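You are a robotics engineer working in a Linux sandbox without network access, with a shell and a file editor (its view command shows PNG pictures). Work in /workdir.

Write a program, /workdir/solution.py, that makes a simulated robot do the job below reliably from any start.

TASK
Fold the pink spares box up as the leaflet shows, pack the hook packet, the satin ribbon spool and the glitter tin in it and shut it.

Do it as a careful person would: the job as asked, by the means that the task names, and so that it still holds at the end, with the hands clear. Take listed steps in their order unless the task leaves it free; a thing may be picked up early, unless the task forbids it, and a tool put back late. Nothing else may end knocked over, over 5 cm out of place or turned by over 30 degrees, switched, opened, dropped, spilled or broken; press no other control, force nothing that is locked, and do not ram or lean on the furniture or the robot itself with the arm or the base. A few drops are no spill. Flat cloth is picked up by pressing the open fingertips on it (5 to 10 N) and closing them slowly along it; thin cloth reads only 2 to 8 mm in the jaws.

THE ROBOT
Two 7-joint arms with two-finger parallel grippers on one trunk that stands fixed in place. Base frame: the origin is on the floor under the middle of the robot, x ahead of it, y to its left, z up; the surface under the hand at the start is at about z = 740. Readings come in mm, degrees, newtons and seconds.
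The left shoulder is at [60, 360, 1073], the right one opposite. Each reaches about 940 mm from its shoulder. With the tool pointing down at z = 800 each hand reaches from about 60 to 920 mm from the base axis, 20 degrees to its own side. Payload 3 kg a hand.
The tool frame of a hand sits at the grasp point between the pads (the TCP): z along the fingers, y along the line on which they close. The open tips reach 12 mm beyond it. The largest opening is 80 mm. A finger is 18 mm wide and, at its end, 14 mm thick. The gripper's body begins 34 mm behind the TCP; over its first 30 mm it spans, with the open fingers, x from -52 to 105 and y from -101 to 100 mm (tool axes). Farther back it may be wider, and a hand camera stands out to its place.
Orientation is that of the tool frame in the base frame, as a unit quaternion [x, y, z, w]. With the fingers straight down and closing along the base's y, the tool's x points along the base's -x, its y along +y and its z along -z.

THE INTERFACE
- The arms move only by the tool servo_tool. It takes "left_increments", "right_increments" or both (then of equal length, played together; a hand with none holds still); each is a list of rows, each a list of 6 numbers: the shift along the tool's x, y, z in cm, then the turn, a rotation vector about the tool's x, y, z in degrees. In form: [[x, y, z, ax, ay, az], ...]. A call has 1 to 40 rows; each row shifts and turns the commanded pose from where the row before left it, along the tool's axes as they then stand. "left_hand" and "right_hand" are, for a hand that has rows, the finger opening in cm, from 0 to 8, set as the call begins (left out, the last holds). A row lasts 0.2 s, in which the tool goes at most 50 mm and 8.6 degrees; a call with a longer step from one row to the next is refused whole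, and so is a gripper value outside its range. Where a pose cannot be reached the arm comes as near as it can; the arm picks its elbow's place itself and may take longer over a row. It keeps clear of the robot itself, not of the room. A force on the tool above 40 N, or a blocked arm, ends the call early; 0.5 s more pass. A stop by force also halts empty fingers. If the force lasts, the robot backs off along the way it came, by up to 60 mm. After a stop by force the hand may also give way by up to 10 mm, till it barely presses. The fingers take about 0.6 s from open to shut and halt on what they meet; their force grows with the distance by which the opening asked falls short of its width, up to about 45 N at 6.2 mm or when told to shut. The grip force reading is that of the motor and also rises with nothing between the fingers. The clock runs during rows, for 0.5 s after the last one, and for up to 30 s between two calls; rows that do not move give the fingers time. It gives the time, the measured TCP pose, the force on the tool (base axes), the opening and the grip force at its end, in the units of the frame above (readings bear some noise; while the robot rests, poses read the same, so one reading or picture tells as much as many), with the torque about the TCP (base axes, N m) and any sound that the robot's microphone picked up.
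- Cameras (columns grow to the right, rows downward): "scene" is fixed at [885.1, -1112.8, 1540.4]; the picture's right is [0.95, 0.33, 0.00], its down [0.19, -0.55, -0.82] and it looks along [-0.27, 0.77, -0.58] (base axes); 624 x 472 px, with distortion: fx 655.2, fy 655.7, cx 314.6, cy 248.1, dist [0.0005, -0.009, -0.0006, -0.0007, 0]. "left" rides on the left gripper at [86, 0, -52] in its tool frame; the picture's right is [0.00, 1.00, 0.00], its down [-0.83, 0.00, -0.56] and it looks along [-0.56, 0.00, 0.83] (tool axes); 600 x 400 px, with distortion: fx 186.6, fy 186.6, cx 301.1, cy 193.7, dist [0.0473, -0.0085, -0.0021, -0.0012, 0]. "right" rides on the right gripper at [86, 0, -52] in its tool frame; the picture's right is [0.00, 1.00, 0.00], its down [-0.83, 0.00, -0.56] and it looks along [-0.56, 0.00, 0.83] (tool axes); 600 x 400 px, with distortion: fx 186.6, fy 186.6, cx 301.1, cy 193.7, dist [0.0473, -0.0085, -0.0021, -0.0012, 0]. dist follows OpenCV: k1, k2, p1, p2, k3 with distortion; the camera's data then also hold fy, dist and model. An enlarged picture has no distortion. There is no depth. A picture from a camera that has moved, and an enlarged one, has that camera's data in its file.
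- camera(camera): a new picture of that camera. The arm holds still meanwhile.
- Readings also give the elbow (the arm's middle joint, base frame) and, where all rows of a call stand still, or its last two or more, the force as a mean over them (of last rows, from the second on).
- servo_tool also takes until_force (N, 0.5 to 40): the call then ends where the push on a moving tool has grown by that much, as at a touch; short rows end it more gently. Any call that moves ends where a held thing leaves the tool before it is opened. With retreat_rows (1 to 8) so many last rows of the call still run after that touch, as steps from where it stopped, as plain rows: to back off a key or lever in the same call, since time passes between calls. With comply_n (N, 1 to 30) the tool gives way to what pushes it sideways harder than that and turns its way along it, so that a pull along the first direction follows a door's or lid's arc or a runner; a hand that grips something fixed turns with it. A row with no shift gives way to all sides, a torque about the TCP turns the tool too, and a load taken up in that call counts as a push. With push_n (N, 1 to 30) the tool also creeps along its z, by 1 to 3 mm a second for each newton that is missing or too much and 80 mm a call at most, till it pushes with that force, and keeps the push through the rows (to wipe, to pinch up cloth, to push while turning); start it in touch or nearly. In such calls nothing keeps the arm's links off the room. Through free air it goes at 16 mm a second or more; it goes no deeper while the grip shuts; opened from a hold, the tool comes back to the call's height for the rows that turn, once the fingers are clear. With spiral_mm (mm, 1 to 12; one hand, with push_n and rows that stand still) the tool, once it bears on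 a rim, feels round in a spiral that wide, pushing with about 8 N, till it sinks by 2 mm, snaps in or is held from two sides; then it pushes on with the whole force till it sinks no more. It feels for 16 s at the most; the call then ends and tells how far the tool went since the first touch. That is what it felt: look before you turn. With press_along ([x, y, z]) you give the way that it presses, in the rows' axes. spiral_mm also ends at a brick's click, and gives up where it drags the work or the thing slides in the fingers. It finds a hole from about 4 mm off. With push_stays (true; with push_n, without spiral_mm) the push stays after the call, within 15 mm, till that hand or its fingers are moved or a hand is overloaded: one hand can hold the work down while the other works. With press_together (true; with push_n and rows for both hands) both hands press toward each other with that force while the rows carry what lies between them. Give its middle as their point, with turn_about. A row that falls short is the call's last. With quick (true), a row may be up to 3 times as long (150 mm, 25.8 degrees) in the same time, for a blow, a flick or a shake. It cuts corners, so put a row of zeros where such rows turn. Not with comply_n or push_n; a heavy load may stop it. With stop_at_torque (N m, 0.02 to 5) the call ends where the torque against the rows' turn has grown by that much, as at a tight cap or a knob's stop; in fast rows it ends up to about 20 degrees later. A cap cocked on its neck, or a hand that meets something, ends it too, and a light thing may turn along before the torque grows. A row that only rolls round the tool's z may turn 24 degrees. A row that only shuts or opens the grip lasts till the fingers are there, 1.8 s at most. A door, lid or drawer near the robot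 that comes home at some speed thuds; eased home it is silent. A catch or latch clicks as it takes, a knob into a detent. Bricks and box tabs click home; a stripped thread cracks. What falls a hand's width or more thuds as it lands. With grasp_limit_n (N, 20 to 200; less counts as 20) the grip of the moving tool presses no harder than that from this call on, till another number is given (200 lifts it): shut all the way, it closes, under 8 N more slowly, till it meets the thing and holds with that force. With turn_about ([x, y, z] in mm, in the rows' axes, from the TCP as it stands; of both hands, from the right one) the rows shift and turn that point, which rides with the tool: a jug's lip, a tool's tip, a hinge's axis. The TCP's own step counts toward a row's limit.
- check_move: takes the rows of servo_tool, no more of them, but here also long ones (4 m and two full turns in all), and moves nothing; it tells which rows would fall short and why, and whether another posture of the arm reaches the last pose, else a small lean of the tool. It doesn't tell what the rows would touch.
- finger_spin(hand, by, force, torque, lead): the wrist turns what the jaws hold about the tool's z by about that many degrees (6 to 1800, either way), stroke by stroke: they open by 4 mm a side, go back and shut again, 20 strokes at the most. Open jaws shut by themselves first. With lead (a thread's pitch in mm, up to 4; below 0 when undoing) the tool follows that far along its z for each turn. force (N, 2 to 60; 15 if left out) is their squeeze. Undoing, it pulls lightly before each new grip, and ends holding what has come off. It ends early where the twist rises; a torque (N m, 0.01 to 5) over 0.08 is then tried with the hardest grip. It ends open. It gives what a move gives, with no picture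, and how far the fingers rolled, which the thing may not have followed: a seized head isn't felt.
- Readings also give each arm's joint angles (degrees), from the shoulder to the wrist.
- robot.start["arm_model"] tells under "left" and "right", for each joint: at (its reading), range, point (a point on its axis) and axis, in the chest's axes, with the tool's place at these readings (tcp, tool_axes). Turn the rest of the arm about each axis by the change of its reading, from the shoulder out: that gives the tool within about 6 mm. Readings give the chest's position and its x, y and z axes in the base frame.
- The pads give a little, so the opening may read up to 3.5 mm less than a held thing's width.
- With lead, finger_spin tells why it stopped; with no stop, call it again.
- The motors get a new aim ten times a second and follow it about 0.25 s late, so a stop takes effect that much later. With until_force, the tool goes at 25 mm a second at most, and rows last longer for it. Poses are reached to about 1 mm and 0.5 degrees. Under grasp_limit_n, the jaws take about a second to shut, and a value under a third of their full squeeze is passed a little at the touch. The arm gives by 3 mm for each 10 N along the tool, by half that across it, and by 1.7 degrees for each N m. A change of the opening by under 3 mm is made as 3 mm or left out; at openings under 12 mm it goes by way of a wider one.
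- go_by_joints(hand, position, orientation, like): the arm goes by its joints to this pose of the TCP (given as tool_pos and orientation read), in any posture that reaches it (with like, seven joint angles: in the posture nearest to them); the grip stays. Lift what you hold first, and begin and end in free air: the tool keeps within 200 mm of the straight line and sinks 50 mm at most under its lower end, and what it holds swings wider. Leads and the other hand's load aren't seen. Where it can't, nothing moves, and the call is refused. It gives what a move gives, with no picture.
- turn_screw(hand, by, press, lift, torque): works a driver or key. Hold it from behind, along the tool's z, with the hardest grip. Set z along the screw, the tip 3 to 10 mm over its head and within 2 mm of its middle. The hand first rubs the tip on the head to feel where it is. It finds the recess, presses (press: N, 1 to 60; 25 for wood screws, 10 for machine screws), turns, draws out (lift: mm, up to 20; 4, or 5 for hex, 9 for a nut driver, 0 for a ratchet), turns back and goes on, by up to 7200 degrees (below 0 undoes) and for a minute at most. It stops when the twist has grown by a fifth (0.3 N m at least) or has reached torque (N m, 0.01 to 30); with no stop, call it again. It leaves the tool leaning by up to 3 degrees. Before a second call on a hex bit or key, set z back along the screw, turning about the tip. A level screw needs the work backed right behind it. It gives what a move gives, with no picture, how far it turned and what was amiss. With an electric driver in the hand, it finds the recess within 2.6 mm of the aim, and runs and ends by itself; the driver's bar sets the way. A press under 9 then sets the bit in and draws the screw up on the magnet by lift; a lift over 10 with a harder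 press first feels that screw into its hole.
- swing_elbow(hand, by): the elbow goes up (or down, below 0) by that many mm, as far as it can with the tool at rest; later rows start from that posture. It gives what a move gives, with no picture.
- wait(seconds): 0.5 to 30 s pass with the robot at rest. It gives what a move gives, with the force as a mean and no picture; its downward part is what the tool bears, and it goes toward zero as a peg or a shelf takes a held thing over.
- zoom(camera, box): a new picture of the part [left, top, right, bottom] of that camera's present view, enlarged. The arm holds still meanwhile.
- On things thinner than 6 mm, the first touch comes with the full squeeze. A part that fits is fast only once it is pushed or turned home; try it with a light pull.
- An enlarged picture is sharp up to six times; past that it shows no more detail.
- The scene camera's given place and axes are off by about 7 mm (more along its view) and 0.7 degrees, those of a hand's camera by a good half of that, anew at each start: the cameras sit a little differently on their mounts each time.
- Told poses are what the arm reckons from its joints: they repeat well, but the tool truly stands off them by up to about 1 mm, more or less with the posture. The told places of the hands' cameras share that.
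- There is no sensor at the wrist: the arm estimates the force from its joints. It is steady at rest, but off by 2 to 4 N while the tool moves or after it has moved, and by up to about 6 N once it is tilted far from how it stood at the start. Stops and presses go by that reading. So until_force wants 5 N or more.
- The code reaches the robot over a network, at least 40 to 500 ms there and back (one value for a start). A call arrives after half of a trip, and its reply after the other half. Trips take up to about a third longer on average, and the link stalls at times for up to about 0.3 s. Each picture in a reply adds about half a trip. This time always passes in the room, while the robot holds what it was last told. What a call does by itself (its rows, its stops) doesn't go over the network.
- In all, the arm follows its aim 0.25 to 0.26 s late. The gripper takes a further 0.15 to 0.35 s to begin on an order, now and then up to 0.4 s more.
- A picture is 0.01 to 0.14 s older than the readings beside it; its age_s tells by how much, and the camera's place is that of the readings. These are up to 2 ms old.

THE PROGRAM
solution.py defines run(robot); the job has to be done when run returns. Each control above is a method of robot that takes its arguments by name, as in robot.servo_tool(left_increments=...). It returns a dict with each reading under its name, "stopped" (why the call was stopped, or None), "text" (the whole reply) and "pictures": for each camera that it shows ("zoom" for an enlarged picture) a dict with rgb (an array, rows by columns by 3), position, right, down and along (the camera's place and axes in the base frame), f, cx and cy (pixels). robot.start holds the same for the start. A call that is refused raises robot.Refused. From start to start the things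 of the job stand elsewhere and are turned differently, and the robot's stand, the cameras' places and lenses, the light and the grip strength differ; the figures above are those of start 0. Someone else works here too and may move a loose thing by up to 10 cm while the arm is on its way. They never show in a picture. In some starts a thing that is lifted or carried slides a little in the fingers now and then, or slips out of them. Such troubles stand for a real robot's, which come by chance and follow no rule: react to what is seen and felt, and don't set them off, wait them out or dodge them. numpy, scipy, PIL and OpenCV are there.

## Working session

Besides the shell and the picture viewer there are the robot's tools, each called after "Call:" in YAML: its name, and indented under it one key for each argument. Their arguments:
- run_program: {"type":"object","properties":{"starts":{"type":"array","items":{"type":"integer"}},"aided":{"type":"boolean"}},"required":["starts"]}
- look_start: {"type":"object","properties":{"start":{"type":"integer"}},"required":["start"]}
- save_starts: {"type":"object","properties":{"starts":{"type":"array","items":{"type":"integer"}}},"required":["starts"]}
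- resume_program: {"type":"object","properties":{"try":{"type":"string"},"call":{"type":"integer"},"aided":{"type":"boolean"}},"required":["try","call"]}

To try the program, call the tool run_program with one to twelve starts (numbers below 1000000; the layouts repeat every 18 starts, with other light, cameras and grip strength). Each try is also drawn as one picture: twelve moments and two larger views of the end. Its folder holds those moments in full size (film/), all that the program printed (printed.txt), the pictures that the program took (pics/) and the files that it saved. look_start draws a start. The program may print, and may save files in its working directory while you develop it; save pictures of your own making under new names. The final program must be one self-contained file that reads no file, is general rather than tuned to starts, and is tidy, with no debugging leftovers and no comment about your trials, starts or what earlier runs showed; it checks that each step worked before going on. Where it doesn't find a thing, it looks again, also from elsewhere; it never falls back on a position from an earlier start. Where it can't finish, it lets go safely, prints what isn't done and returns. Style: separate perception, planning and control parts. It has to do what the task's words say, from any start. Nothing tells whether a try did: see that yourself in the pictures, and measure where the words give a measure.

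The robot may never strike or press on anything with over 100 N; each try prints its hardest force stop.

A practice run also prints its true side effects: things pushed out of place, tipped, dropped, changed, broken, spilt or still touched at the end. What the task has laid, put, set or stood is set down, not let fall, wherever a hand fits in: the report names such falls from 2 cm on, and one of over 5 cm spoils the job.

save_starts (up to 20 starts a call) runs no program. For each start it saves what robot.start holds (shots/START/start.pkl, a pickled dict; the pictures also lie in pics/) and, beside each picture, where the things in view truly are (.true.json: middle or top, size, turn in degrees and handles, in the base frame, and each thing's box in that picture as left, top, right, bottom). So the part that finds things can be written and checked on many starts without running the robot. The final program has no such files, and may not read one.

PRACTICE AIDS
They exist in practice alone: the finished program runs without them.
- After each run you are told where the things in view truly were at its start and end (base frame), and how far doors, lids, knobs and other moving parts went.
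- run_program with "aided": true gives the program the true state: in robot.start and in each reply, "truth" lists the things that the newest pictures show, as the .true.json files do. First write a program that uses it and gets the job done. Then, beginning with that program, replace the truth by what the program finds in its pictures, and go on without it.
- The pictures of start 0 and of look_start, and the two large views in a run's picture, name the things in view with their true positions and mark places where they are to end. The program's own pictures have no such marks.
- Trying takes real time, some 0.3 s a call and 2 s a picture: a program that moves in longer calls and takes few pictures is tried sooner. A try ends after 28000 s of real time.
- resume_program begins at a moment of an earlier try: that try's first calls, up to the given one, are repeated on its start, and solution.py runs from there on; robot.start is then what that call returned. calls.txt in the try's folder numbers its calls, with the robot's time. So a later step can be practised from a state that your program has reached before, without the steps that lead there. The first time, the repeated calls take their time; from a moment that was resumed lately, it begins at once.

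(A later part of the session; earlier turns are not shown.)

```bash
cd /workdir && cat src/a_geom.py
```

```text
"""Folds the pink mailer box, packs three things in it and shuts it (units: mm, degrees, N)."""
import itertools
from collections import namedtuple
from functools import partial

import cv2
import numpy as np
from scipy import ndimage
from scipy.spatial import ConvexHull, cKDTree
from scipy.spatial.transform import Rotation

# ======================================================================== geometry

X, Y, Z = np.eye(3)
HANDS = ('left', 'right')
TABLE_Z = 740.0
TIP = 12.2        # fingertips beyond the TCP
FINGER = 14.0     # thickness of a fingertip
HALF_PAD = 9.0    # half the width of a fingertip


def vec(*v):
    return np.array(v, float)


def unit(v):
    return np.asarray(v, float) / np.linalg.norm(v)


def rot(axis, degrees):
    return Rotation.from_rotvec(unit(axis) * np.radians(degrees)).as_matrix()


def heading(degrees):
    return rot(Z, degrees) @ X


def pointing_down(closing):
    """Tool orientation with the fingers straight down and closing along a level direction."""
    return np.column_stack([np.cross(closing, -Z), closing, -Z])


def leaned(R, toward, degrees):
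    """The orientation R with the wrist tipped toward a level direction."""
    return rot(np.cross(Z, toward), degrees) @ R


def other(hand):
    return 'right' if hand == 'left' else 'left'


def tool_pose(reading, hand):
    return vec(*reading[hand + '_tool_pos']), Rotation.from_quat(reading[hand + '_orientation']).as_matrix()


def between(a, b, step, turn):
    """Poses from a (left out) to b, no more than step and turn apart."""
    rv = Rotation.from_matrix(a[1].T @ b[1]).as_rotvec()
    n = max(1, int(np.ceil(max(np.linalg.norm(b[0] - a[0]) / step, np.degrees(np.linalg.norm(rv)) / turn) - 1e-6)))
    return [(a[0] + (b[0] - a[0]) * k / n, a[1] @ Rotation.from_rotvec(rv * k / n).as_matrix())
            for k in range(1, n + 1)]


class Unfinished(Exception):
    """The job cannot go on."""


# ======================================================================== the box
# Box frame: origin on the table under the middle of the base, y toward the lid.

CARD = 3.0
Panel = namedtuple('Panel', 'parent hinge out outline')


def _panels():
    def both(half):
        return half + [(-x, y) for x, y in reversed(half)]

    ear = [(88.5, 63.2), (135, 63.2), (135, 103), (125, 122), (88.5, 122)]
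    wing = [(82, 123), (98, 129), (110, 140), (119, 155), (124.5, 172), (124.5, 217), (82, 233)]
    table = [('base', None, (0, 0), (0, 1), both([(86.5, -66.5), (86.5, 66.5)])),
             ('front', 'base', (0, -66.5), (0, -1), both([(86, -66.5), (86, -118)])),
             ('top', 'front', (0, -118), (0, -1), both([(82, -118), (82, -125)])),
             ('inner', 'top', (0, -125), (0, -1), both([(82, -125), (81, -172)])),
             ('back', 'base', (0, 66.5), (0, 1), both([(86, 66.5), (86, 118)])),
             ('lid', 'back', (0, 118), (0, 1), both([(82, 118), (82, 241)])),
             ('flap', 'lid', (0, 241), (0, 1), both([(77, 241), (65.5, 283)]))]
    for s, tag in ((1, '+'), (-1, '-')):
        table += [('side' + tag, 'base', (s * 86.5, 0), (s, 0),
                   [(s * 86.5, -63.2), (s * 137, -63.2), (s * 137, 63.2), (s * 86.5, 63.2)]),
                  ('front ear' + tag, 'side' + tag, (s * 112, -63.2), (0, -1), [(s * x, -y) for x, y in ear]),
                  ('back ear' + tag, 'side' + tag, (s * 112, 63.2), (0, 1), [(s * x, y) for x, y in ear]),
                  ('wing' + tag, 'lid', (s * 82, 195), (s, 0), [(s * x, y) for x, y in wing])]
    return {name: Panel(parent, vec(*hinge, CARD / 2), vec(*out, 0), np.array([(x, y, CARD / 2) for x, y in outline]))
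            for name, parent, hinge, out, outline in table}


PANELS = _panels()
BORDERS = {name: ConvexHull(panel.outline[:, :2]).equations for name, panel in PANELS.items()}


def _edge_samples(outline, step=4.0):
    """Points along a panel's outline, and points a little way outside them."""
    points, beyond = [], []
    for a, b in zip(outline, np.roll(outline, -1, 0)):
        out = unit(np.cross(b - a, Z))
        out *= np.sign(out @ (a - outline.mean(0)))
        count = int(np.linalg.norm(b - a) / step)
        for share in (np.arange(count)[1:] / count if count > 2 else []):
            points.append(a + share * (b - a))
            beyond.append(out)
    return np.array(points), np.array(beyond)


EDGE_SAMPLES = {name: _edge_samples(panel.outline) for name, panel in PANELS.items()}


def panel_frames(angles):
    """For each panel the motion (R, t) that takes it from the flat blank to where these crease angles put it."""
    frames = {'base': (np.eye(3), np.zeros(3))}
    for name, panel in PANELS.items():
        if panel.parent:
            R, t = frames[panel.parent]
            axis = np.cross(panel.out, Z)
            fold = cv2.Rodrigues(axis * np.radians(angles.get(name, 0.0)))[0]
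            frames[name] = (R @ fold, t + R @ (panel.hinge - fold @ panel.hinge))
    return frames


def distance_to_card(points, angles):
    """Distance from points in the box frame to the nearest panel."""
    nearest = np.full(points.shape[:-1], np.inf)
    for name, (R, t) in panel_frames(angles).items():
        flat = (points - t) @ R
        beyond = (np.tensordot(BORDERS[name][:, :2], flat[..., :2], (1, -1)).T + BORDERS[name][:, 2]).T.max(0).clip(0)
        nearest = np.minimum(nearest, np.hypot(beyond, flat[..., 2] - CARD / 2) - CARD / 2)
    return nearest


class Box:
    """Where the box stands and how far its creases are folded."""

    def __init__(self, x, y, yaw, angles=None, z=TABLE_Z):
        self.origin, self.yaw, self.angles = vec(x, y, z), yaw, dict(angles or {})
        self.R = rot(Z, yaw)

    def to_world(self, points):
        return points @ self.R.T + self.origin

    def from_world(self, points):
        return (points - self.origin) @ self.R

    def place(self, pose):
        return self.to_world(pose[0]), self.R @ pose[1]

    def changed(self, angles=(), shift=np.zeros(3), turn=0.0):
        """The box with other crease angles, or after a shift (in its own frame) and a turn."""
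        x, y, z = self.to_world(shift)
        return Box(x, y, self.yaw + turn, {**self.angles, **dict(angles)}, z)

    def apart(self, other):
        """How far the corners of the base are from those of another place."""
        return np.linalg.norm(self.to_world(PANELS['base'].outline) - other.to_world(PANELS['base'].outline), axis=1).max()


# ======================================================================== the things and the room

PACKET, SPOOL, TIN = 'hook packet', 'satin ribbon spool', 'glitter tin'
SHAPES = {PACKET: (60, 38, 0), SPOOL: (50, 50, 25), TIN: (41, 41, 20.5)}        # length, width, corner radius
THING_HEIGHT = 18.0
LEAFLET = (420, 297)


class Thing:
    """One of the things to pack, by the middle of its underside and the heading of its length."""

    def __init__(self, name, foot, yaw=0.0):
        self.name, self.foot, self.yaw = name, foot, yaw

    def beyond_outline(self, points):
        length, width, corner = SHAPES[self.name]
        excess = np.abs((points[..., :2] - self.foot[:2]) @ rot(Z, self.yaw)[:2, :2]) - vec(length, width) / 2 + corner
        return np.linalg.norm(np.maximum(excess, 0), axis=-1) + np.minimum(excess.max(-1), 0) - corner

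    def distance(self, points):
        side, above = self.beyond_outline(points), points[..., 2] - self.foot[2] - THING_HEIGHT
        return np.hypot(np.maximum(side, 0), np.maximum(above, 0)) + np.minimum(np.maximum(side, above), 0)

    def near(self, other):
        return np.abs(other.beyond_outline(self.outline())).max() < 9

    def outline(self):
        length, width, corner = SHAPES[self.name]
        around = np.array([heading(angle) for angle in range(0, 360, 15)])
        reach = np.full(len(around), corner) if corner else 0.5 / np.abs(around[:, :2] / (length, width)).max(1)
        return self.foot + (around * reach[:, None]) @ rot(Z, self.yaw).T


class Block:
    """A cuboid in the room that the arms have to keep off."""

    def __init__(self, centre, axes, size):
        self.centre, self.axes, self.half = centre, axes, vec(*size) / 2

    def distance(self, points):
        excess = np.abs((points - self.centre) @ self.axes) - self.half
        return np.linalg.norm(np.maximum(excess, 0), axis=-1) + np.minimum(excess.max(-1), 0)


class Clutter:
    """Whatever else stands on the table, as a field of distances to points on it."""

    CORNER, CELL, CELLS = vec(150, -750, TABLE_Z), 5.0, np.array([210, 300, 36])

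    def __init__(self, points):
        points = points + np.clip(2 * (points[:, 2:] - TABLE_Z - 60), 0, 25) * Z        # the tips of thin things hardly show
        cells = np.round((points - self.CORNER) / self.CELL).astype(int)
        solid = np.zeros(self.CELLS, bool)
        solid[tuple(cells[((cells >= 0) & (cells < self.CELLS)).all(1)].T)] = True
        solid[-1, 0, 0] = True
        solid = np.logical_or.accumulate(solid[..., ::-1], 2)[..., ::-1]
        self.field = (ndimage.distance_transform_edt(~solid) * self.CELL).astype(np.float32)

    def distance(self, points):
        cells = np.round((points - self.CORNER) / self.CELL).astype(int)
        inside = np.clip(cells, 0, self.CELLS - 1)
        return self.field[tuple(np.moveaxis(inside, -1, 0))] + self.CELL * np.abs(cells - inside).max(-1)


class Room:
    """The obstacles, the things to pack and the part of the table that is known to be there."""

    def __init__(self, fixtures, table_points):
        self.fixtures, self.things = fixtures, {}
        self.borders = ConvexHull(table_points[:, :2]).equations

    def distance(self, points, but=None):
        things = [thing for name, thing in self.things.items() if name != but]
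        return np.min([obstacle.distance(points) for obstacle in self.fixtures + things], 0)

    def on_table(self, points):
        """How far points are inside the table's edge."""
        return -(points[..., :2] @ self.borders[:, :2].T + self.borders[:, 2]).max(-1)


# ======================================================================== the arms

def _hand_balls():
    """Balls (x, y, z, radius in the tool frame) that fill the hand and the link that carries it."""
    balls = [(0, y, 66, 20) for y in range(-81, 82, 18)] + [(0, y, 100, 27) for y in range(-75, 76, 25)]
    balls += [(-39, y, h, 14) for y in (-22, 0, 22) for h in (70, 86)]
    balls += [(96, 0, 77, 19), (70, 0, 90, 8), (48, 0, 100, 8), (0, -62, 163, 28), (0, 80, 140, 20)]
    balls += [(0, 0, h, 46) for h in (160, 195, 230, 265)]
    return np.array([(x, y, TIP - h, r) for x, y, h, r in balls], float)


HAND_BALLS = _hand_balls()
HAND_RADII = HAND_BALLS[:, 3]
FINGER_RADII = vec(11, 13, 11, 13, 9, 9)
FOREARM_BALLS = np.array([(0, -25, 52), (0, 20, 55), (0, 72, 53), (-55, 62, 52), (-115, 48, 54), (-175, 32, 58),
                          (-60, 0, 50), (-240, 5, 60), (-300, 0, 58)], float)     # along it, inward, radius
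ARM_RADII = np.concatenate([HAND_RADII, FOREARM_BALLS[:, 2], [72, 68, 68, 68]])


def finger_balls(opening):
    """Centres (tool frame) of the balls of FINGER_RADII: four for the shanks of the fingers, then two for their tips."""
    side, out, height = vec(1, 1, -1, -1, 1, -1), vec(8, 15, 8, 15, 7, 7), vec(21, 35, 21, 35, 9, 9)
    across = side * (np.asarray(opening)[..., None] / 2 + out)
    return across[..., None] * Y + (TIP - height)[:, None] * Z


class Arm:
    """Kinematics and bulk of one arm. The methods work on stacks of postures."""

    def __init__(self, start, hand):
        model = start['arm_model'][hand]
        chest, at = np.array(start['chest axes'], float).T, np.array(start['chest position'], float)
        self.zero = np.array(model['at'], float)
        self.low, self.high = np.array(model['range'], float).T
        self.axes = np.array([unit(chest @ a) for a in model['axis']])
        self.points = np.array(model['point'], float) @ chest.T + at
        self.tcp, self.tool = chest @ model['tcp'] + at, chest @ np.array(model['tool_axes'], float).T
        self.cross = np.array([np.cross(np.eye(3), a) for a in self.axes])
        self.shoulder = self.points[0]
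        self.inward = -np.sign(self.shoulder[1])

    def forward(self, q):
        """TCP, tool axes, and a point and the axis of each joint."""
        turn = np.radians(q - self.zero)[:, :, None, None]
        turns = np.eye(3) + np.sin(turn) * self.cross + (1 - np.cos(turn)) * (self.cross @ self.cross)
        R, t = np.tile(np.eye(3), (len(q), 1, 1)), np.zeros((len(q), 3))
        points, axes = [], []
        for i in range(7):
            points.append(R @ self.points[i] + t)
            axes.append(R @ self.axes[i])
            R = R @ turns[:, i]
            t = points[-1] - R @ self.points[i]
        return R @ self.tcp + t, R @ self.tool, np.stack(points, 1), np.stack(axes, 1)

    def inverse(self, p, R, q, steps, swivel=None):
        """Postures near q that reach the poses, and by how much they miss them."""
        for step in range(steps):
            tcp, tool, points, axes = self.forward(q)
            error = np.concatenate([(p - tcp) / 300, Rotation.from_matrix(R @ tool.transpose(0, 2, 1)).as_rotvec()], 1)
            Jt = np.concatenate([np.cross(axes, tcp[:, None] - points) / 300, axes], 2)
            J = Jt.transpose(0, 2, 1)
            dq = np.zeros(q.shape + (1,))
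            if swivel is not None and step < steps - 4:
                dq[:, 2, 0] = 0.6 * np.radians(swivel - q[:, 2])
            dq = (dq + Jt @ np.linalg.solve(J @ Jt + 1e-3 * np.eye(6), error[..., None] - J @ dq))[..., 0]
            dq *= np.minimum(1, 0.5 / (np.abs(dq).max(1, keepdims=True) + 1e-9))
            q = np.clip(q + np.degrees(dq), self.low, self.high)
        return q, 300 * np.linalg.norm(error, axis=1)

    def postures(self, p, R, swivel):
        """Elbow-up postures for the poses, with the last joint as near to the middle of its range as can be."""
        q = np.tile(vec(0, 20, 0, 120, 0, 45, 0), (len(p), 1))
        q[:, 0] = self.axes[0, 2] * np.degrees(np.arctan2(p[:, 1] - self.shoulder[1], p[:, 0] - self.shoulder[0]))
        _, tool, _, axes = self.forward(q)
        roll = np.degrees(np.arctan2((R[:, :, 0] * tool[:, :, 1]).sum(1), (R[:, :, 0] * tool[:, :, 0]).sum(1)))
        roll *= (axes[:, 6] * tool[:, :, 2]).sum(1)
        middle = (self.low[6] + self.high[6]) / 2
        q[:, 6] = np.clip((roll - middle + 180) % 360 - 180 + middle, self.low[6], self.high[6])
        return self.inverse(p, R, q, 22, swivel)

    def track(self, p, R, q):
        """The postures in which the servo would follow rows of poses from postures q, and by how much it would miss each."""
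        path, misses = [q], [np.zeros(len(q))]
        for i in range(1, p.shape[1]):
            shift, turn = np.abs(p[:, i] - p[:, i - 1]).max(), np.abs(R[:, i] - R[:, i - 1]).max()
            q, miss = self.inverse(p[:, i], R[:, i], q, 5 if shift > 25 or turn > 0.1 else 3) if shift + turn > 1e-6 else (q, misses[-1])
            path.append(q)
            misses.append(miss)
        return np.stack(path, 1), np.stack(misses, 1)

    def spread(self, stops, count=None):
        """Postures along straight lines from stop to stop, closer together toward both ends."""
        stops = np.array(stops)
        steps = np.maximum(np.abs(np.diff(stops, axis=0)).max(1) / 12, np.linalg.norm(np.diff(self.forward(stops)[0], axis=0), axis=1) / 40)
        marks = np.append(0, np.cumsum(steps + 1e-6))
        share = np.linspace(0, 1, count or int(marks[-1]) + 3)
        share = share / 2 + (1 - np.cos(np.pi * share)) / 4
        return np.column_stack([np.interp(share * marks[-1], marks, joint) for joint in stops.T])

    def margin(self, q):
        """Degrees left to the nearest joint limit or to a stretched elbow."""
        return np.minimum(np.minimum(q - self.low, self.high - q).min(-1), q[..., 3] - 32)

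    def balls(self, q):
        """Centres of the balls of ARM_RADII."""
        tcp, tool, points, axes = self.forward(q)
        elbow, wrist = points[:, 3], points[:, 4]
        along = axes[:, 4] * np.sign(((wrist - elbow) * axes[:, 4]).sum(1))[:, None]
        links = [wrist + a * along + self.inward * b * axes[:, 5] for a, b, _ in FOREARM_BALLS]
        links += [elbow] + [self.shoulder + k * (points[:, 2] - self.shoulder) for k in (0.2, 0.5, 0.8)]
        hand = tcp[:, None] + HAND_BALLS[:, :3] @ tool.transpose(0, 2, 1)
        return np.concatenate([hand, np.stack(links, 1)], 1)

    def apart(self, q, other):
        """How far any part of the arm is from where it would be in another posture."""
        return np.linalg.norm(np.subtract(*self.balls(np.array([q, other]))), axis=1).max()


def gap_between(sweep, stands):
    """Least gap between the sweep of one arm and each of the stands of the other (stacks of ball centres)."""
    middle = sweep[0, 0]
    centres, radii = (sweep - middle).reshape(-1, 3).astype(np.float32), np.tile(ARM_RADII, len(sweep)).astype(np.float32)
    others = (stands - middle).reshape(-1, 3).astype(np.float32)
    squares = (centres ** 2).sum(1)[:, None] + (others ** 2).sum(1) - 2 * centres @ others.T
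    gaps = (np.sqrt(np.abs(squares)) - radii[:, None]).min(0)
    return (gaps.reshape(stands.shape[:2]) - ARM_RADII).min(1)
```

```bash
cd /workdir && sed -n 1,330p src/c_plan.py
```

```text
# ======================================================================== planning: strokes
# A stroke is a list of legs; a leg is one servo call. All poses are in the box frame.

Key = namedtuple('Key', 'p R angles')                       # a pose, and the creases as they stand by then
Leg = namedtuple('Leg', 'keys opening options', defaults=(None, {}))
Way = namedtuple('Way', 'cost legs')                        # one way of making a stroke

HOVER = 125.0
WIDE = 80.0
RIM = 54.5


class Crease:
    """A level crease, and the stretch of card beyond it. Angles count from the table."""

    def __init__(self, hinge, out, length):
        self.hinge, self.out, self.length, self.along = hinge, out, length, np.cross(out, Z)

    @classmethod
    def of(cls, name, shift=0.0):
        panel = PANELS[name]
        return cls(panel.hinge + shift * np.cross(panel.out, Z), panel.out, ((panel.outline - panel.hinge) @ panel.out).max())

    def direction(self, angle):
        return self.out * np.cos(np.radians(angle)) + Z * np.sin(np.radians(angle))

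    def face(self, angle, radius):
        """The point of the card's outer face at this radius."""
        return self.hinge + radius * self.direction(angle) - CARD / 2 * self.direction(angle + 90)


def key(point, R, spot, angles):
    """The pose that brings a spot of the hand (tool frame) to a point."""
    return Key(point - R @ spot, R, angles)


def moved(k, shift):
    return Key(k.p + shift, k.R, k.angles)


def raised(k, height):
    return moved(k, height * Z)


def low_corner(R):
    """Where along the tool's x the fingertips are lowest."""
    return -HALF_PAD * np.sign(R[2, 0]) if abs(R[2, 0]) > 0.02 else 0.0


def hold_ways(places, headings, leans, opening=WIDE, height=CARD, force=28):
    """Ways to press the box on the table with both fingertips."""
    ways = []
    for (x, y), angle, lean in itertools.product(places, headings, leans):
        R = pointing_down(heading(angle))
        R = leaned(R, R[:, 0], lean)
        down = key(vec(x, y, height), R, vec(low_corner(R), 0, TIP), None)
        keys = [moved(raised(down, 14), -gap * R[:, 2]) for gap in (HOVER - 14, 36, 16)] + [raised(down, h) for h in (14, 5, 0)]
        ways.append(Way(abs(lean) / 20, [Leg(keys, opening, {'hold': force})]))
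    return ways


def view_ways(target, headings, height, lean=0):
    """Ways to hold a hand's camera over a point, with the camera to the side of these headings."""
    ways = []
    for (rank, angle), ahead in itertools.product(enumerate(headings), (70, 20, 120)):
        R = leaned(pointing_down(heading(angle - 90)), heading(angle), lean)
        ways.append(Way(rank / 2 + abs(ahead - 70) / 50, [Leg([Key(target + ahead * heading(angle) + height * Z, R, {})], WIDE)]))
    return ways


class Pusher:
    """A flat of a fingertip that faces a crease from outside: the pad of the outer finger, or the flanks of both."""

    def __init__(self, crease, flip, sway, folded, opening=0):
        self.crease, self.flip, self.folded, self.opening = crease, flip, folded, opening
        self.upright = leaned(pointing_down(flip * (crease.out if opening else crease.along)), crease.along, sway)
        self.thickness = FINGER if opening else 2 * HALF_PAD

    def at(self, point, tilt, angle):
        R = leaned(self.upright, self.crease.out, tilt)
        if self.opening:
            return key(point, R, vec(low_corner(R), self.flip * self.opening / 2, TIP), self.folded(angle))
        return key(point, R, vec(-HALF_PAD * np.sign(R[:, 0] @ self.crease.out), 0, TIP), self.folded(angle))

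    def by_edge(self, tilt, steps):
        """Keys at (distance out, height) from the foot of the flat panel's edge."""
        edge = self.crease.face(0, self.crease.length)
        return [self.at(edge + out * self.crease.out + height * Z, tilt, 0) for out, height in steps]

    def push(self, angle, tilt, depth):
        """The key that has the card at an angle: up to about upright by its edge, beyond that by its face."""
        crease = self.crease
        if angle < 90 - tilt:
            point = crease.face(angle, crease.length) - depth * (rot(crease.along, -tilt) @ Z)
        else:
            point = crease.face(angle, crease.length - depth)
            point = point - max(self.thickness * np.sin(np.radians(angle + tilt - 180)), 0) * crease.direction(angle + 90)
        return self.at(point, tilt, angle)


def prise_ways(name, angles, shifts, squeeze, peaks):
    """Ways to take a flat panel up by friction on its edge, and again with a lower bite, so that the crease keeps a bend."""
    ways = []
    for shift, flip, sway, opening in itertools.product(shifts, (1, -1), (0, 10, -10), (WIDE, 62)):
        pad = Pusher(Crease.of(name, shift), flip, sway, lambda angle: {**angles, name: angle}, opening)
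        tilt = np.degrees((CARD + 1.1) / opening)       # just enough for the inner finger to clear the card
        by_edge = partial(pad.by_edge, tilt)
        push, again = ({'push': -force * pad.crease.out} for force in (squeeze, squeeze - 4))
        first, second = ([pad.push(a, tilt, 1.5) for a in np.linspace(0, top, rows + 1)[1:]] for top, rows in zip(peaks, (6, 9)))
        legs = [Leg(by_edge([(10, HOVER), (7, 22)]), opening), Leg(by_edge([(7, 8), (7, 2), (7, 0), (4, -0.5), (1, -0.5)])),
                Leg(by_edge([(1, -0.5)]) * 7, None, push), Leg(first, None, push),
                Leg(by_edge([(3, 19), (11, 12), (11, 3), (9, 0), (5, -0.3), (3, -0.3)])),
                Leg(by_edge([(3, -0.3)]) * 6, None, again), Leg(second, None, {**again, 'dwell': 2}),
                Leg(by_edge([(-5, 21), (3, 16), (10, 16), (10, 45), (10, HOVER)]))]
        ways.append(Way(abs(sway) / 8 + abs(shift - shifts[0]) / 60 + 2 * (opening < WIDE), legs))
    return ways


def overfold_ways(name, angles, shifts, peak, force):
    """Ways to push a raised panel over and press it down, so that it springs back to about upright."""
    ways = []
    for shift, flip, lean in itertools.product(shifts, (1, -1), (12, 22)):
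        flank = Pusher(Crease.of(name, shift), flip, 0, lambda angle: {**angles, name: angle})
        crease = flank.crease

        def arc(steps):
            return [flank.push(a, np.interp(a, (35, 75), (2, lean)), 9) for a in steps]

        low = max(angles.get(name, 0) - 14, 12)
        start = moved(arc([low])[0], 9 * crease.out)
        press = -force * crease.direction(90 - (180 - peak) / 2)
        back = arc(np.linspace(peak, 70, 7)[1:])
        legs = [Leg([raised(start, HOVER), raised(start, 25), raised(start, 6), start], 0),
                Leg(arc(np.linspace(low, peak, 22)), None, {'press': press} if force else {'dwell': 5}),
                Leg(back + [raised(back[-1], 45), raised(back[-1], HOVER - 30)])]
        ways.append(Way(abs(lean - 12) / 20 + abs(shift - shifts[0]) / 60, legs))
    return ways


def outside(name, state, y, x=0.0):
    """Where a point of a panel's outer face, given as on the flat blank, is in this state."""
    R, t = panel_frames(state)[name]
    return R @ vec(x, y, 0) + t


def swing_ways(angles):
    """Ways to stand the back wall up by pushing the far end of the lid from behind."""
    ways = []
    crease = Crease(PANELS['back'].hinge, Y, 174.5)
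    for x, flip, tilt in itertools.product((0, 30, -30), (1, -1), (33, 25, 42)):
        flank = Pusher(Crease(crease.hinge + x * X, Y, crease.length), flip, 0, lambda angle: {**angles, 'back': angle})

        def arc(steps):
            return [flank.push(a, np.interp(a, (55, 90), (tilt, 20)), np.interp(a, (25, 90), (16, 13))) for a in steps]

        up, down = arc(np.linspace(angles['back'], 89, 16)), arc(np.linspace(89, 46, 8)[1:])
        start, end = moved(up[0], 22 * Y), moved(down[-1], 16 * Y)
        above = moved(start, -60 * start.R[:, 2])
        legs = [Leg([raised(above, 30), above, start], 0), Leg(up, None, {'dwell': 6}), Leg(down + [end, raised(end, 60)])]
        ways.append(Way(abs(x) / 60 + abs(tilt - 33) / 15, legs))
    return ways


def shut_ways(angles):
    """Ways to swing the lid over with the rear finger, tuck its flap in with the front one and press it home."""
    ways = []
    back, lid, flap = (angles.get(name, 0) for name in ('back', 'lid', 'flap'))
    for x, flip in itertools.product((0, 20, -20, 40, -40), (1, -1)):
        def tool(tilt):
            return leaned(pointing_down(flip * Y), Y, tilt)

        def rear(back, lid, depth, tilt, opening, gap=0.0, flap=flap):
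            state = {**angles, 'back': back, 'lid': lid, 'flap': flap}
            point = outside('lid', state, 241 - depth, x)
            if back + lid < 90 - tilt:
                point = outside('lid', state, 241, x) + depth * tool(tilt)[:, 2]
            return key(point + gap * flip * tool(tilt)[:, 1], tool(tilt), vec(0, flip * opening / 2, TIP), state)

        def front(back, lid, flap, radius=32):
            state = {**angles, 'back': back, 'lid': lid, 'flap': flap}
            tip = outside('flap', state, 241 + radius, x)
            along = unit(outside('lid', state, 118) - outside('lid', state, 241))
            foot = outside('lid', state, 241, x) + np.cross(X, along)
            foot = foot + along * ((tip - foot) @ along)
            span = foot + along * np.sqrt(66 ** 2 - ((tip - foot) ** 2).sum()) - tip
            return key(tip, tool(-np.degrees(np.arctan2(span[2], span[1]))), vec(0, -flip * 33, TIP), state)

        start = rear(back, lid, 11, 46, WIDE, 22)
        above = moved(start, -60 * start.R[:, 2])
        stand = [rear(a, lid, np.interp(a, (45, 90), (11, 20)), np.interp(a, (45, 90), (46, 20)), WIDE) for a in np.linspace(back, 90, 10)]
        over = [rear(90, a, np.interp(a, (5, 50), (20, 38)), 20, WIDE) for a in np.linspace(lid, 58, 15)[1:]]
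        tuck = [front(*step) for step in ((90, 60, flap), (89, 61, flap + 8), (87, 63, 70), (86, 65, 80), (85, 66, 90), (85, 67, 99), (85, 68, 107),
                                          (85, 70, 111), (85, 73, 111), (85, 76, 111, 30), (85, 79, 110, 25), (85, 82, 106, 20), (85, 85, 95, 14))]
        held = tuck[-1].p + tuck[-1].R @ vec(0, flip * 33, TIP)
        clear = key(held, tool(0), vec(0, flip * WIDE / 2, TIP), tuck[-1].angles)
        home = [rear(85, a, 62, np.interp(a, (86, 92), (0, 10)), WIDE, flap=90) for a in np.linspace(87, 95, 6)]
        legs = [Leg([raised(above, 30), above, start], WIDE), Leg(stand + over), Leg(tuck[:1] * 2, 66), Leg(tuck[1:]), Leg([clear], WIDE),
                Leg(home, None, {'release': True, 'dwell': 1}), Leg([raised(home[-1], h) for h in (0, 6, 14, 30, 90)])]
        ways.append(Way(abs(x) / 60, legs))
    return ways


def steer_legs(name, spot, reach, flip, states, back, dwell):
    """Grips a standing panel at a spot, the fingers along reach (both as on the flat blank), and steers it."""
    held = np.column_stack([np.cross(flip * Z, reach), flip * Z, reach])

    def at(state, short=0.0):
        R, t = panel_frames(state)[name]
        return Key(R @ (spot - short * reach) + t, R @ held, state)

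    start, end = at(states[0]), at(back[-1])
    return [Leg([raised(at(states[0], 35), 60), at(states[0], 35), start], 34), Leg([start], 0, {'grasp_limit_n': 20}),
            Leg([at(s) for s in states[1:]], None, {'dwell': dwell}), Leg([at(s) for s in back]), Leg([end], 30),
            Leg([at(back[-1], 35), raised(at(back[-1], 35), 60)])]


def ear_ways(name, angles, peak=147):
    """Ways to turn an ear inward round its upright crease."""
    panel = PANELS[name]
    sign = np.sign(panel.hinge[0])
    spot = vec(sign * 127, panel.hinge[1] + 42 * panel.out[1], CARD / 2)
    angles = {**angles, panel.parent: min(angles[panel.parent], 87)}
    states = [{**angles, name: a} for a in np.linspace(angles.get(name, 0), peak, 19)]
    back = [{**angles, name: a} for a in np.linspace(peak, 0.6 * peak, 8)[1:]]
    return [Way(abs(sway) / 10, steer_legs(name, spot, rot(Z, sway) @ (-sign * X), flip, states, back, 4))
            for flip in (1, -1) for sway in (0, 12, -12)]


def rolled(angles, front, top, inner):
    return {**angles, 'front': front, 'top': top, 'inner': inner}


def lift_front_ways(angles):
    """Ways to raise the front wall some way by the upright inner wall."""
    bend = vec(angles['top'], angles['inner'])
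    states = [rolled(angles, front, *bend * min((112 - front) / bend.sum(), 1)) for front in np.linspace(angles.get('front', 0), 48, 13)]
    return [Way(abs(sway) / 10 + abs(x) / 60, steer_legs('inner', vec(x, -163, CARD / 2), rot(Z, sway) @ Y, flip, states, states[-2:6:-2], 3))
            for flip in (1, -1) for x in (0, 25, -25, 50, -50) for sway in (0, 12, -12)]


def lift_back_ways(angles):
    """Ways to raise the back wall and the lid some way by a wing."""
    states = [{**angles, 'back': back} for back in np.linspace(angles.get('back', 0), 60, 16)]
    return [Way(abs(sway - 26) / 10, steer_legs(name, vec(sign * 111, 185, CARD / 2), rot(Z, sign * sway) @ (-sign * X), flip, states, states[-2:6:-2], 4))
            for name, sign in (('wing+', 1), ('wing-', -1)) for flip in (1, -1) for sway in (26, 18, 32)]


def roll_front_ways(angles):
    """Ways to stand the front wall up with one pad, roll the inner wall over the ears with the other and press it home."""
    # The tip of the outer pad (y, z), the tilt of the hand, its opening, and the inner crease by then.
    closing = [(-71, 50, 38, 66, 95), (-71, 50, 38, 56, 95), (-71, 50, 38, 46, 95), (-71, 50, 38, 36, 95)]
    sinking = [(-70.5, 48, 34, 36, 95), (-70, 46, 30, 36, 95), (-70, 44, 27, 36, 95), (-70, 42, 24, 36, 100), (-70, 40, 22, 36, 105)]
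    pinching = [(-70, 35, 17, 30, 120), (-70, 30, 12, 24, 135), (-69.5, 24, 6, 18, 150), (-69, 16, 0, 14, 170)]
    knuckle = 51 + 7 * np.cos(np.radians(angles['top']))
    closing, sinking, pinching = ([(y, z - (58 - knuckle) * (z - 16) / 34, *rest) for y, z, *rest in steps] for steps in (closing, sinking, pinching))
    ways = []
    for flip, x, sway in itertools.product((1, -1), (0, 25, -25, 48, -48), (0, 12, -12)):
        def at(y, z, tilt, opening, roll, front=88):
            R = leaned(leaned(pointing_down(-flip * Y), X, sway * min(tilt / 20, 1)), -Y, tilt)
            return key(vec(x, y, z), R, vec(0, flip * opening / 2, TIP), rolled(angles, front, 0, roll))

        def behind(front, gap=0.0):
            slope, steep = np.radians(front), np.radians(max(front, 62))
            y, z = vec(-68, 1.5) + knuckle * vec(-np.cos(slope), np.sin(slope)) + 10.5 * vec(np.cos(steep), -np.sin(steep))
            return at(y - gap, z, np.interp(front, (20, 60), (28, 38)), WIDE, 100, front)

        start = behind(angles['front'], 14)
        legs = [Leg([raised(start, 90), raised(start, 20), start], WIDE), Leg([behind(a) for a in np.linspace(angles['front'], 87, 14)])]
        legs += [Leg([at(*step)], step[3], {'grasp_limit_n': 200}) for step in closing]
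        legs += [Leg([at(*step) for step in sinking], None, {'dwell': 1})]
        legs += [Leg([at(*step)] * 2, step[3]) for step in pinching]
        pinch = legs[-1].keys[-1]
        legs += [Leg([pinch] * 4, 8, {'snap': Y}), Leg([raised(pinch, 10), raised(pinch, HOVER - 15)])]
        ways.append(Way(abs(sway) / 10 + abs(x) / 60, legs))
    return ways


def move_ways(angles, shift, turn):
    """Ways to slide the box over the table: by its front wall once that stands, else under two fingertips."""
    shares = np.linspace(0, 1, int(max(np.linalg.norm(shift) / 12, abs(turn) / 4)) + 2)

    def along(grip):
        return [Key(rot(Z, share * turn) @ grip.p + share * shift, rot(Z, share * turn) @ grip.R, {}) for share in shares]

    ways = []
    if angles.get('front', 0) > 80:
        for x, flip, sway in itertools.product((0, 45, -45), (1, -1), (0, 15, -15)):
            grip = Key(vec(x, -63, 40), leaned(pointing_down(flip * Y), X, sway), angles)
            keys = along(grip)
            legs = [Leg([raised(grip, HOVER - 30), raised(grip, 20), grip], 36), Leg([grip], 0, {'grasp_limit_n': 20}), Leg(keys),
                    Leg(keys[-1:], 36), Leg([raised(keys[-1], HOVER - 30)])]
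            ways.append(Way(abs(x) / 60 + abs(sway) / 10, legs))
    else:
        for cost, (down,) in hold_ways([(0, 0), (0, 50), (0, 105)], range(0, 360, 45), (0, 15, -15)):
            keys, push = along(down.keys[-1]), {'push': -14 * Z}
            legs = [Leg([k._replace(angles=angles) for k in down.keys], WIDE), Leg(keys[:1] * 3, None, push), Leg(keys, None, push),
                    Leg([raised(keys[-1], h) for h in (6, 16, HOVER)])]
            ways.append(Way(cost + abs(down.keys[-1].p[1]) / 100, legs))
    return ways


# A grip on a thing: the side of its outline that the jaws close across (0 its length, 1 its width) and the hand's lean.
Grip = namedtuple('Grip', 'across lean')
GRIP_HEIGHT = 12.0
# For each grip on the packet, where the things go in the box and the heading along which the jaws close there.
SLOTS = ({PACKET: (-12, 31, 0), SPOOL: (-24, -21, 0), TIN: (47, -2, 90)},
         {PACKET: (34, 20, 0), SPOOL: (-22, -24, 0), TIN: (-31, 30, 0)})


def gripping(foot, closing, lean, angles):
    R = pointing_down(heading(closing))
    return key(foot + GRIP_HEIGHT * Z, leaned(R, R[:, 0], lean), (TIP - 5) * Z, angles)


def pick_ways(box, thing, grip):
    """Ways to take a thing up from the table."""
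    width = SHAPES[thing.name][grip.across]
    closings = thing.yaw - box.yaw + 90 * grip.across + np.arange(0, 360, 180 if thing.name == PACKET else 10)
    ways = []
    for closing, play in itertools.product(closings, (20, 11)):
        down = gripping(box.from_world(thing.foot), closing, grip.lean, box.angles)
        above = [moved(raised(down, 14), -gap * down.R[:, 2]) for gap in (95, 40, 12)]
        legs = [Leg(above, width + play), Leg([raised(down, 14), down], None, {'until_force': 14}), Leg([down], 0, {'grasp_limit_n': 24}),
                Leg([raised(down, 14), above[1], moved(above[1], -35 * down.R[:, 2])])]
        ways.append(Way(abs(grip.lean) / 8 + (play < 20), legs))
    return ways
```

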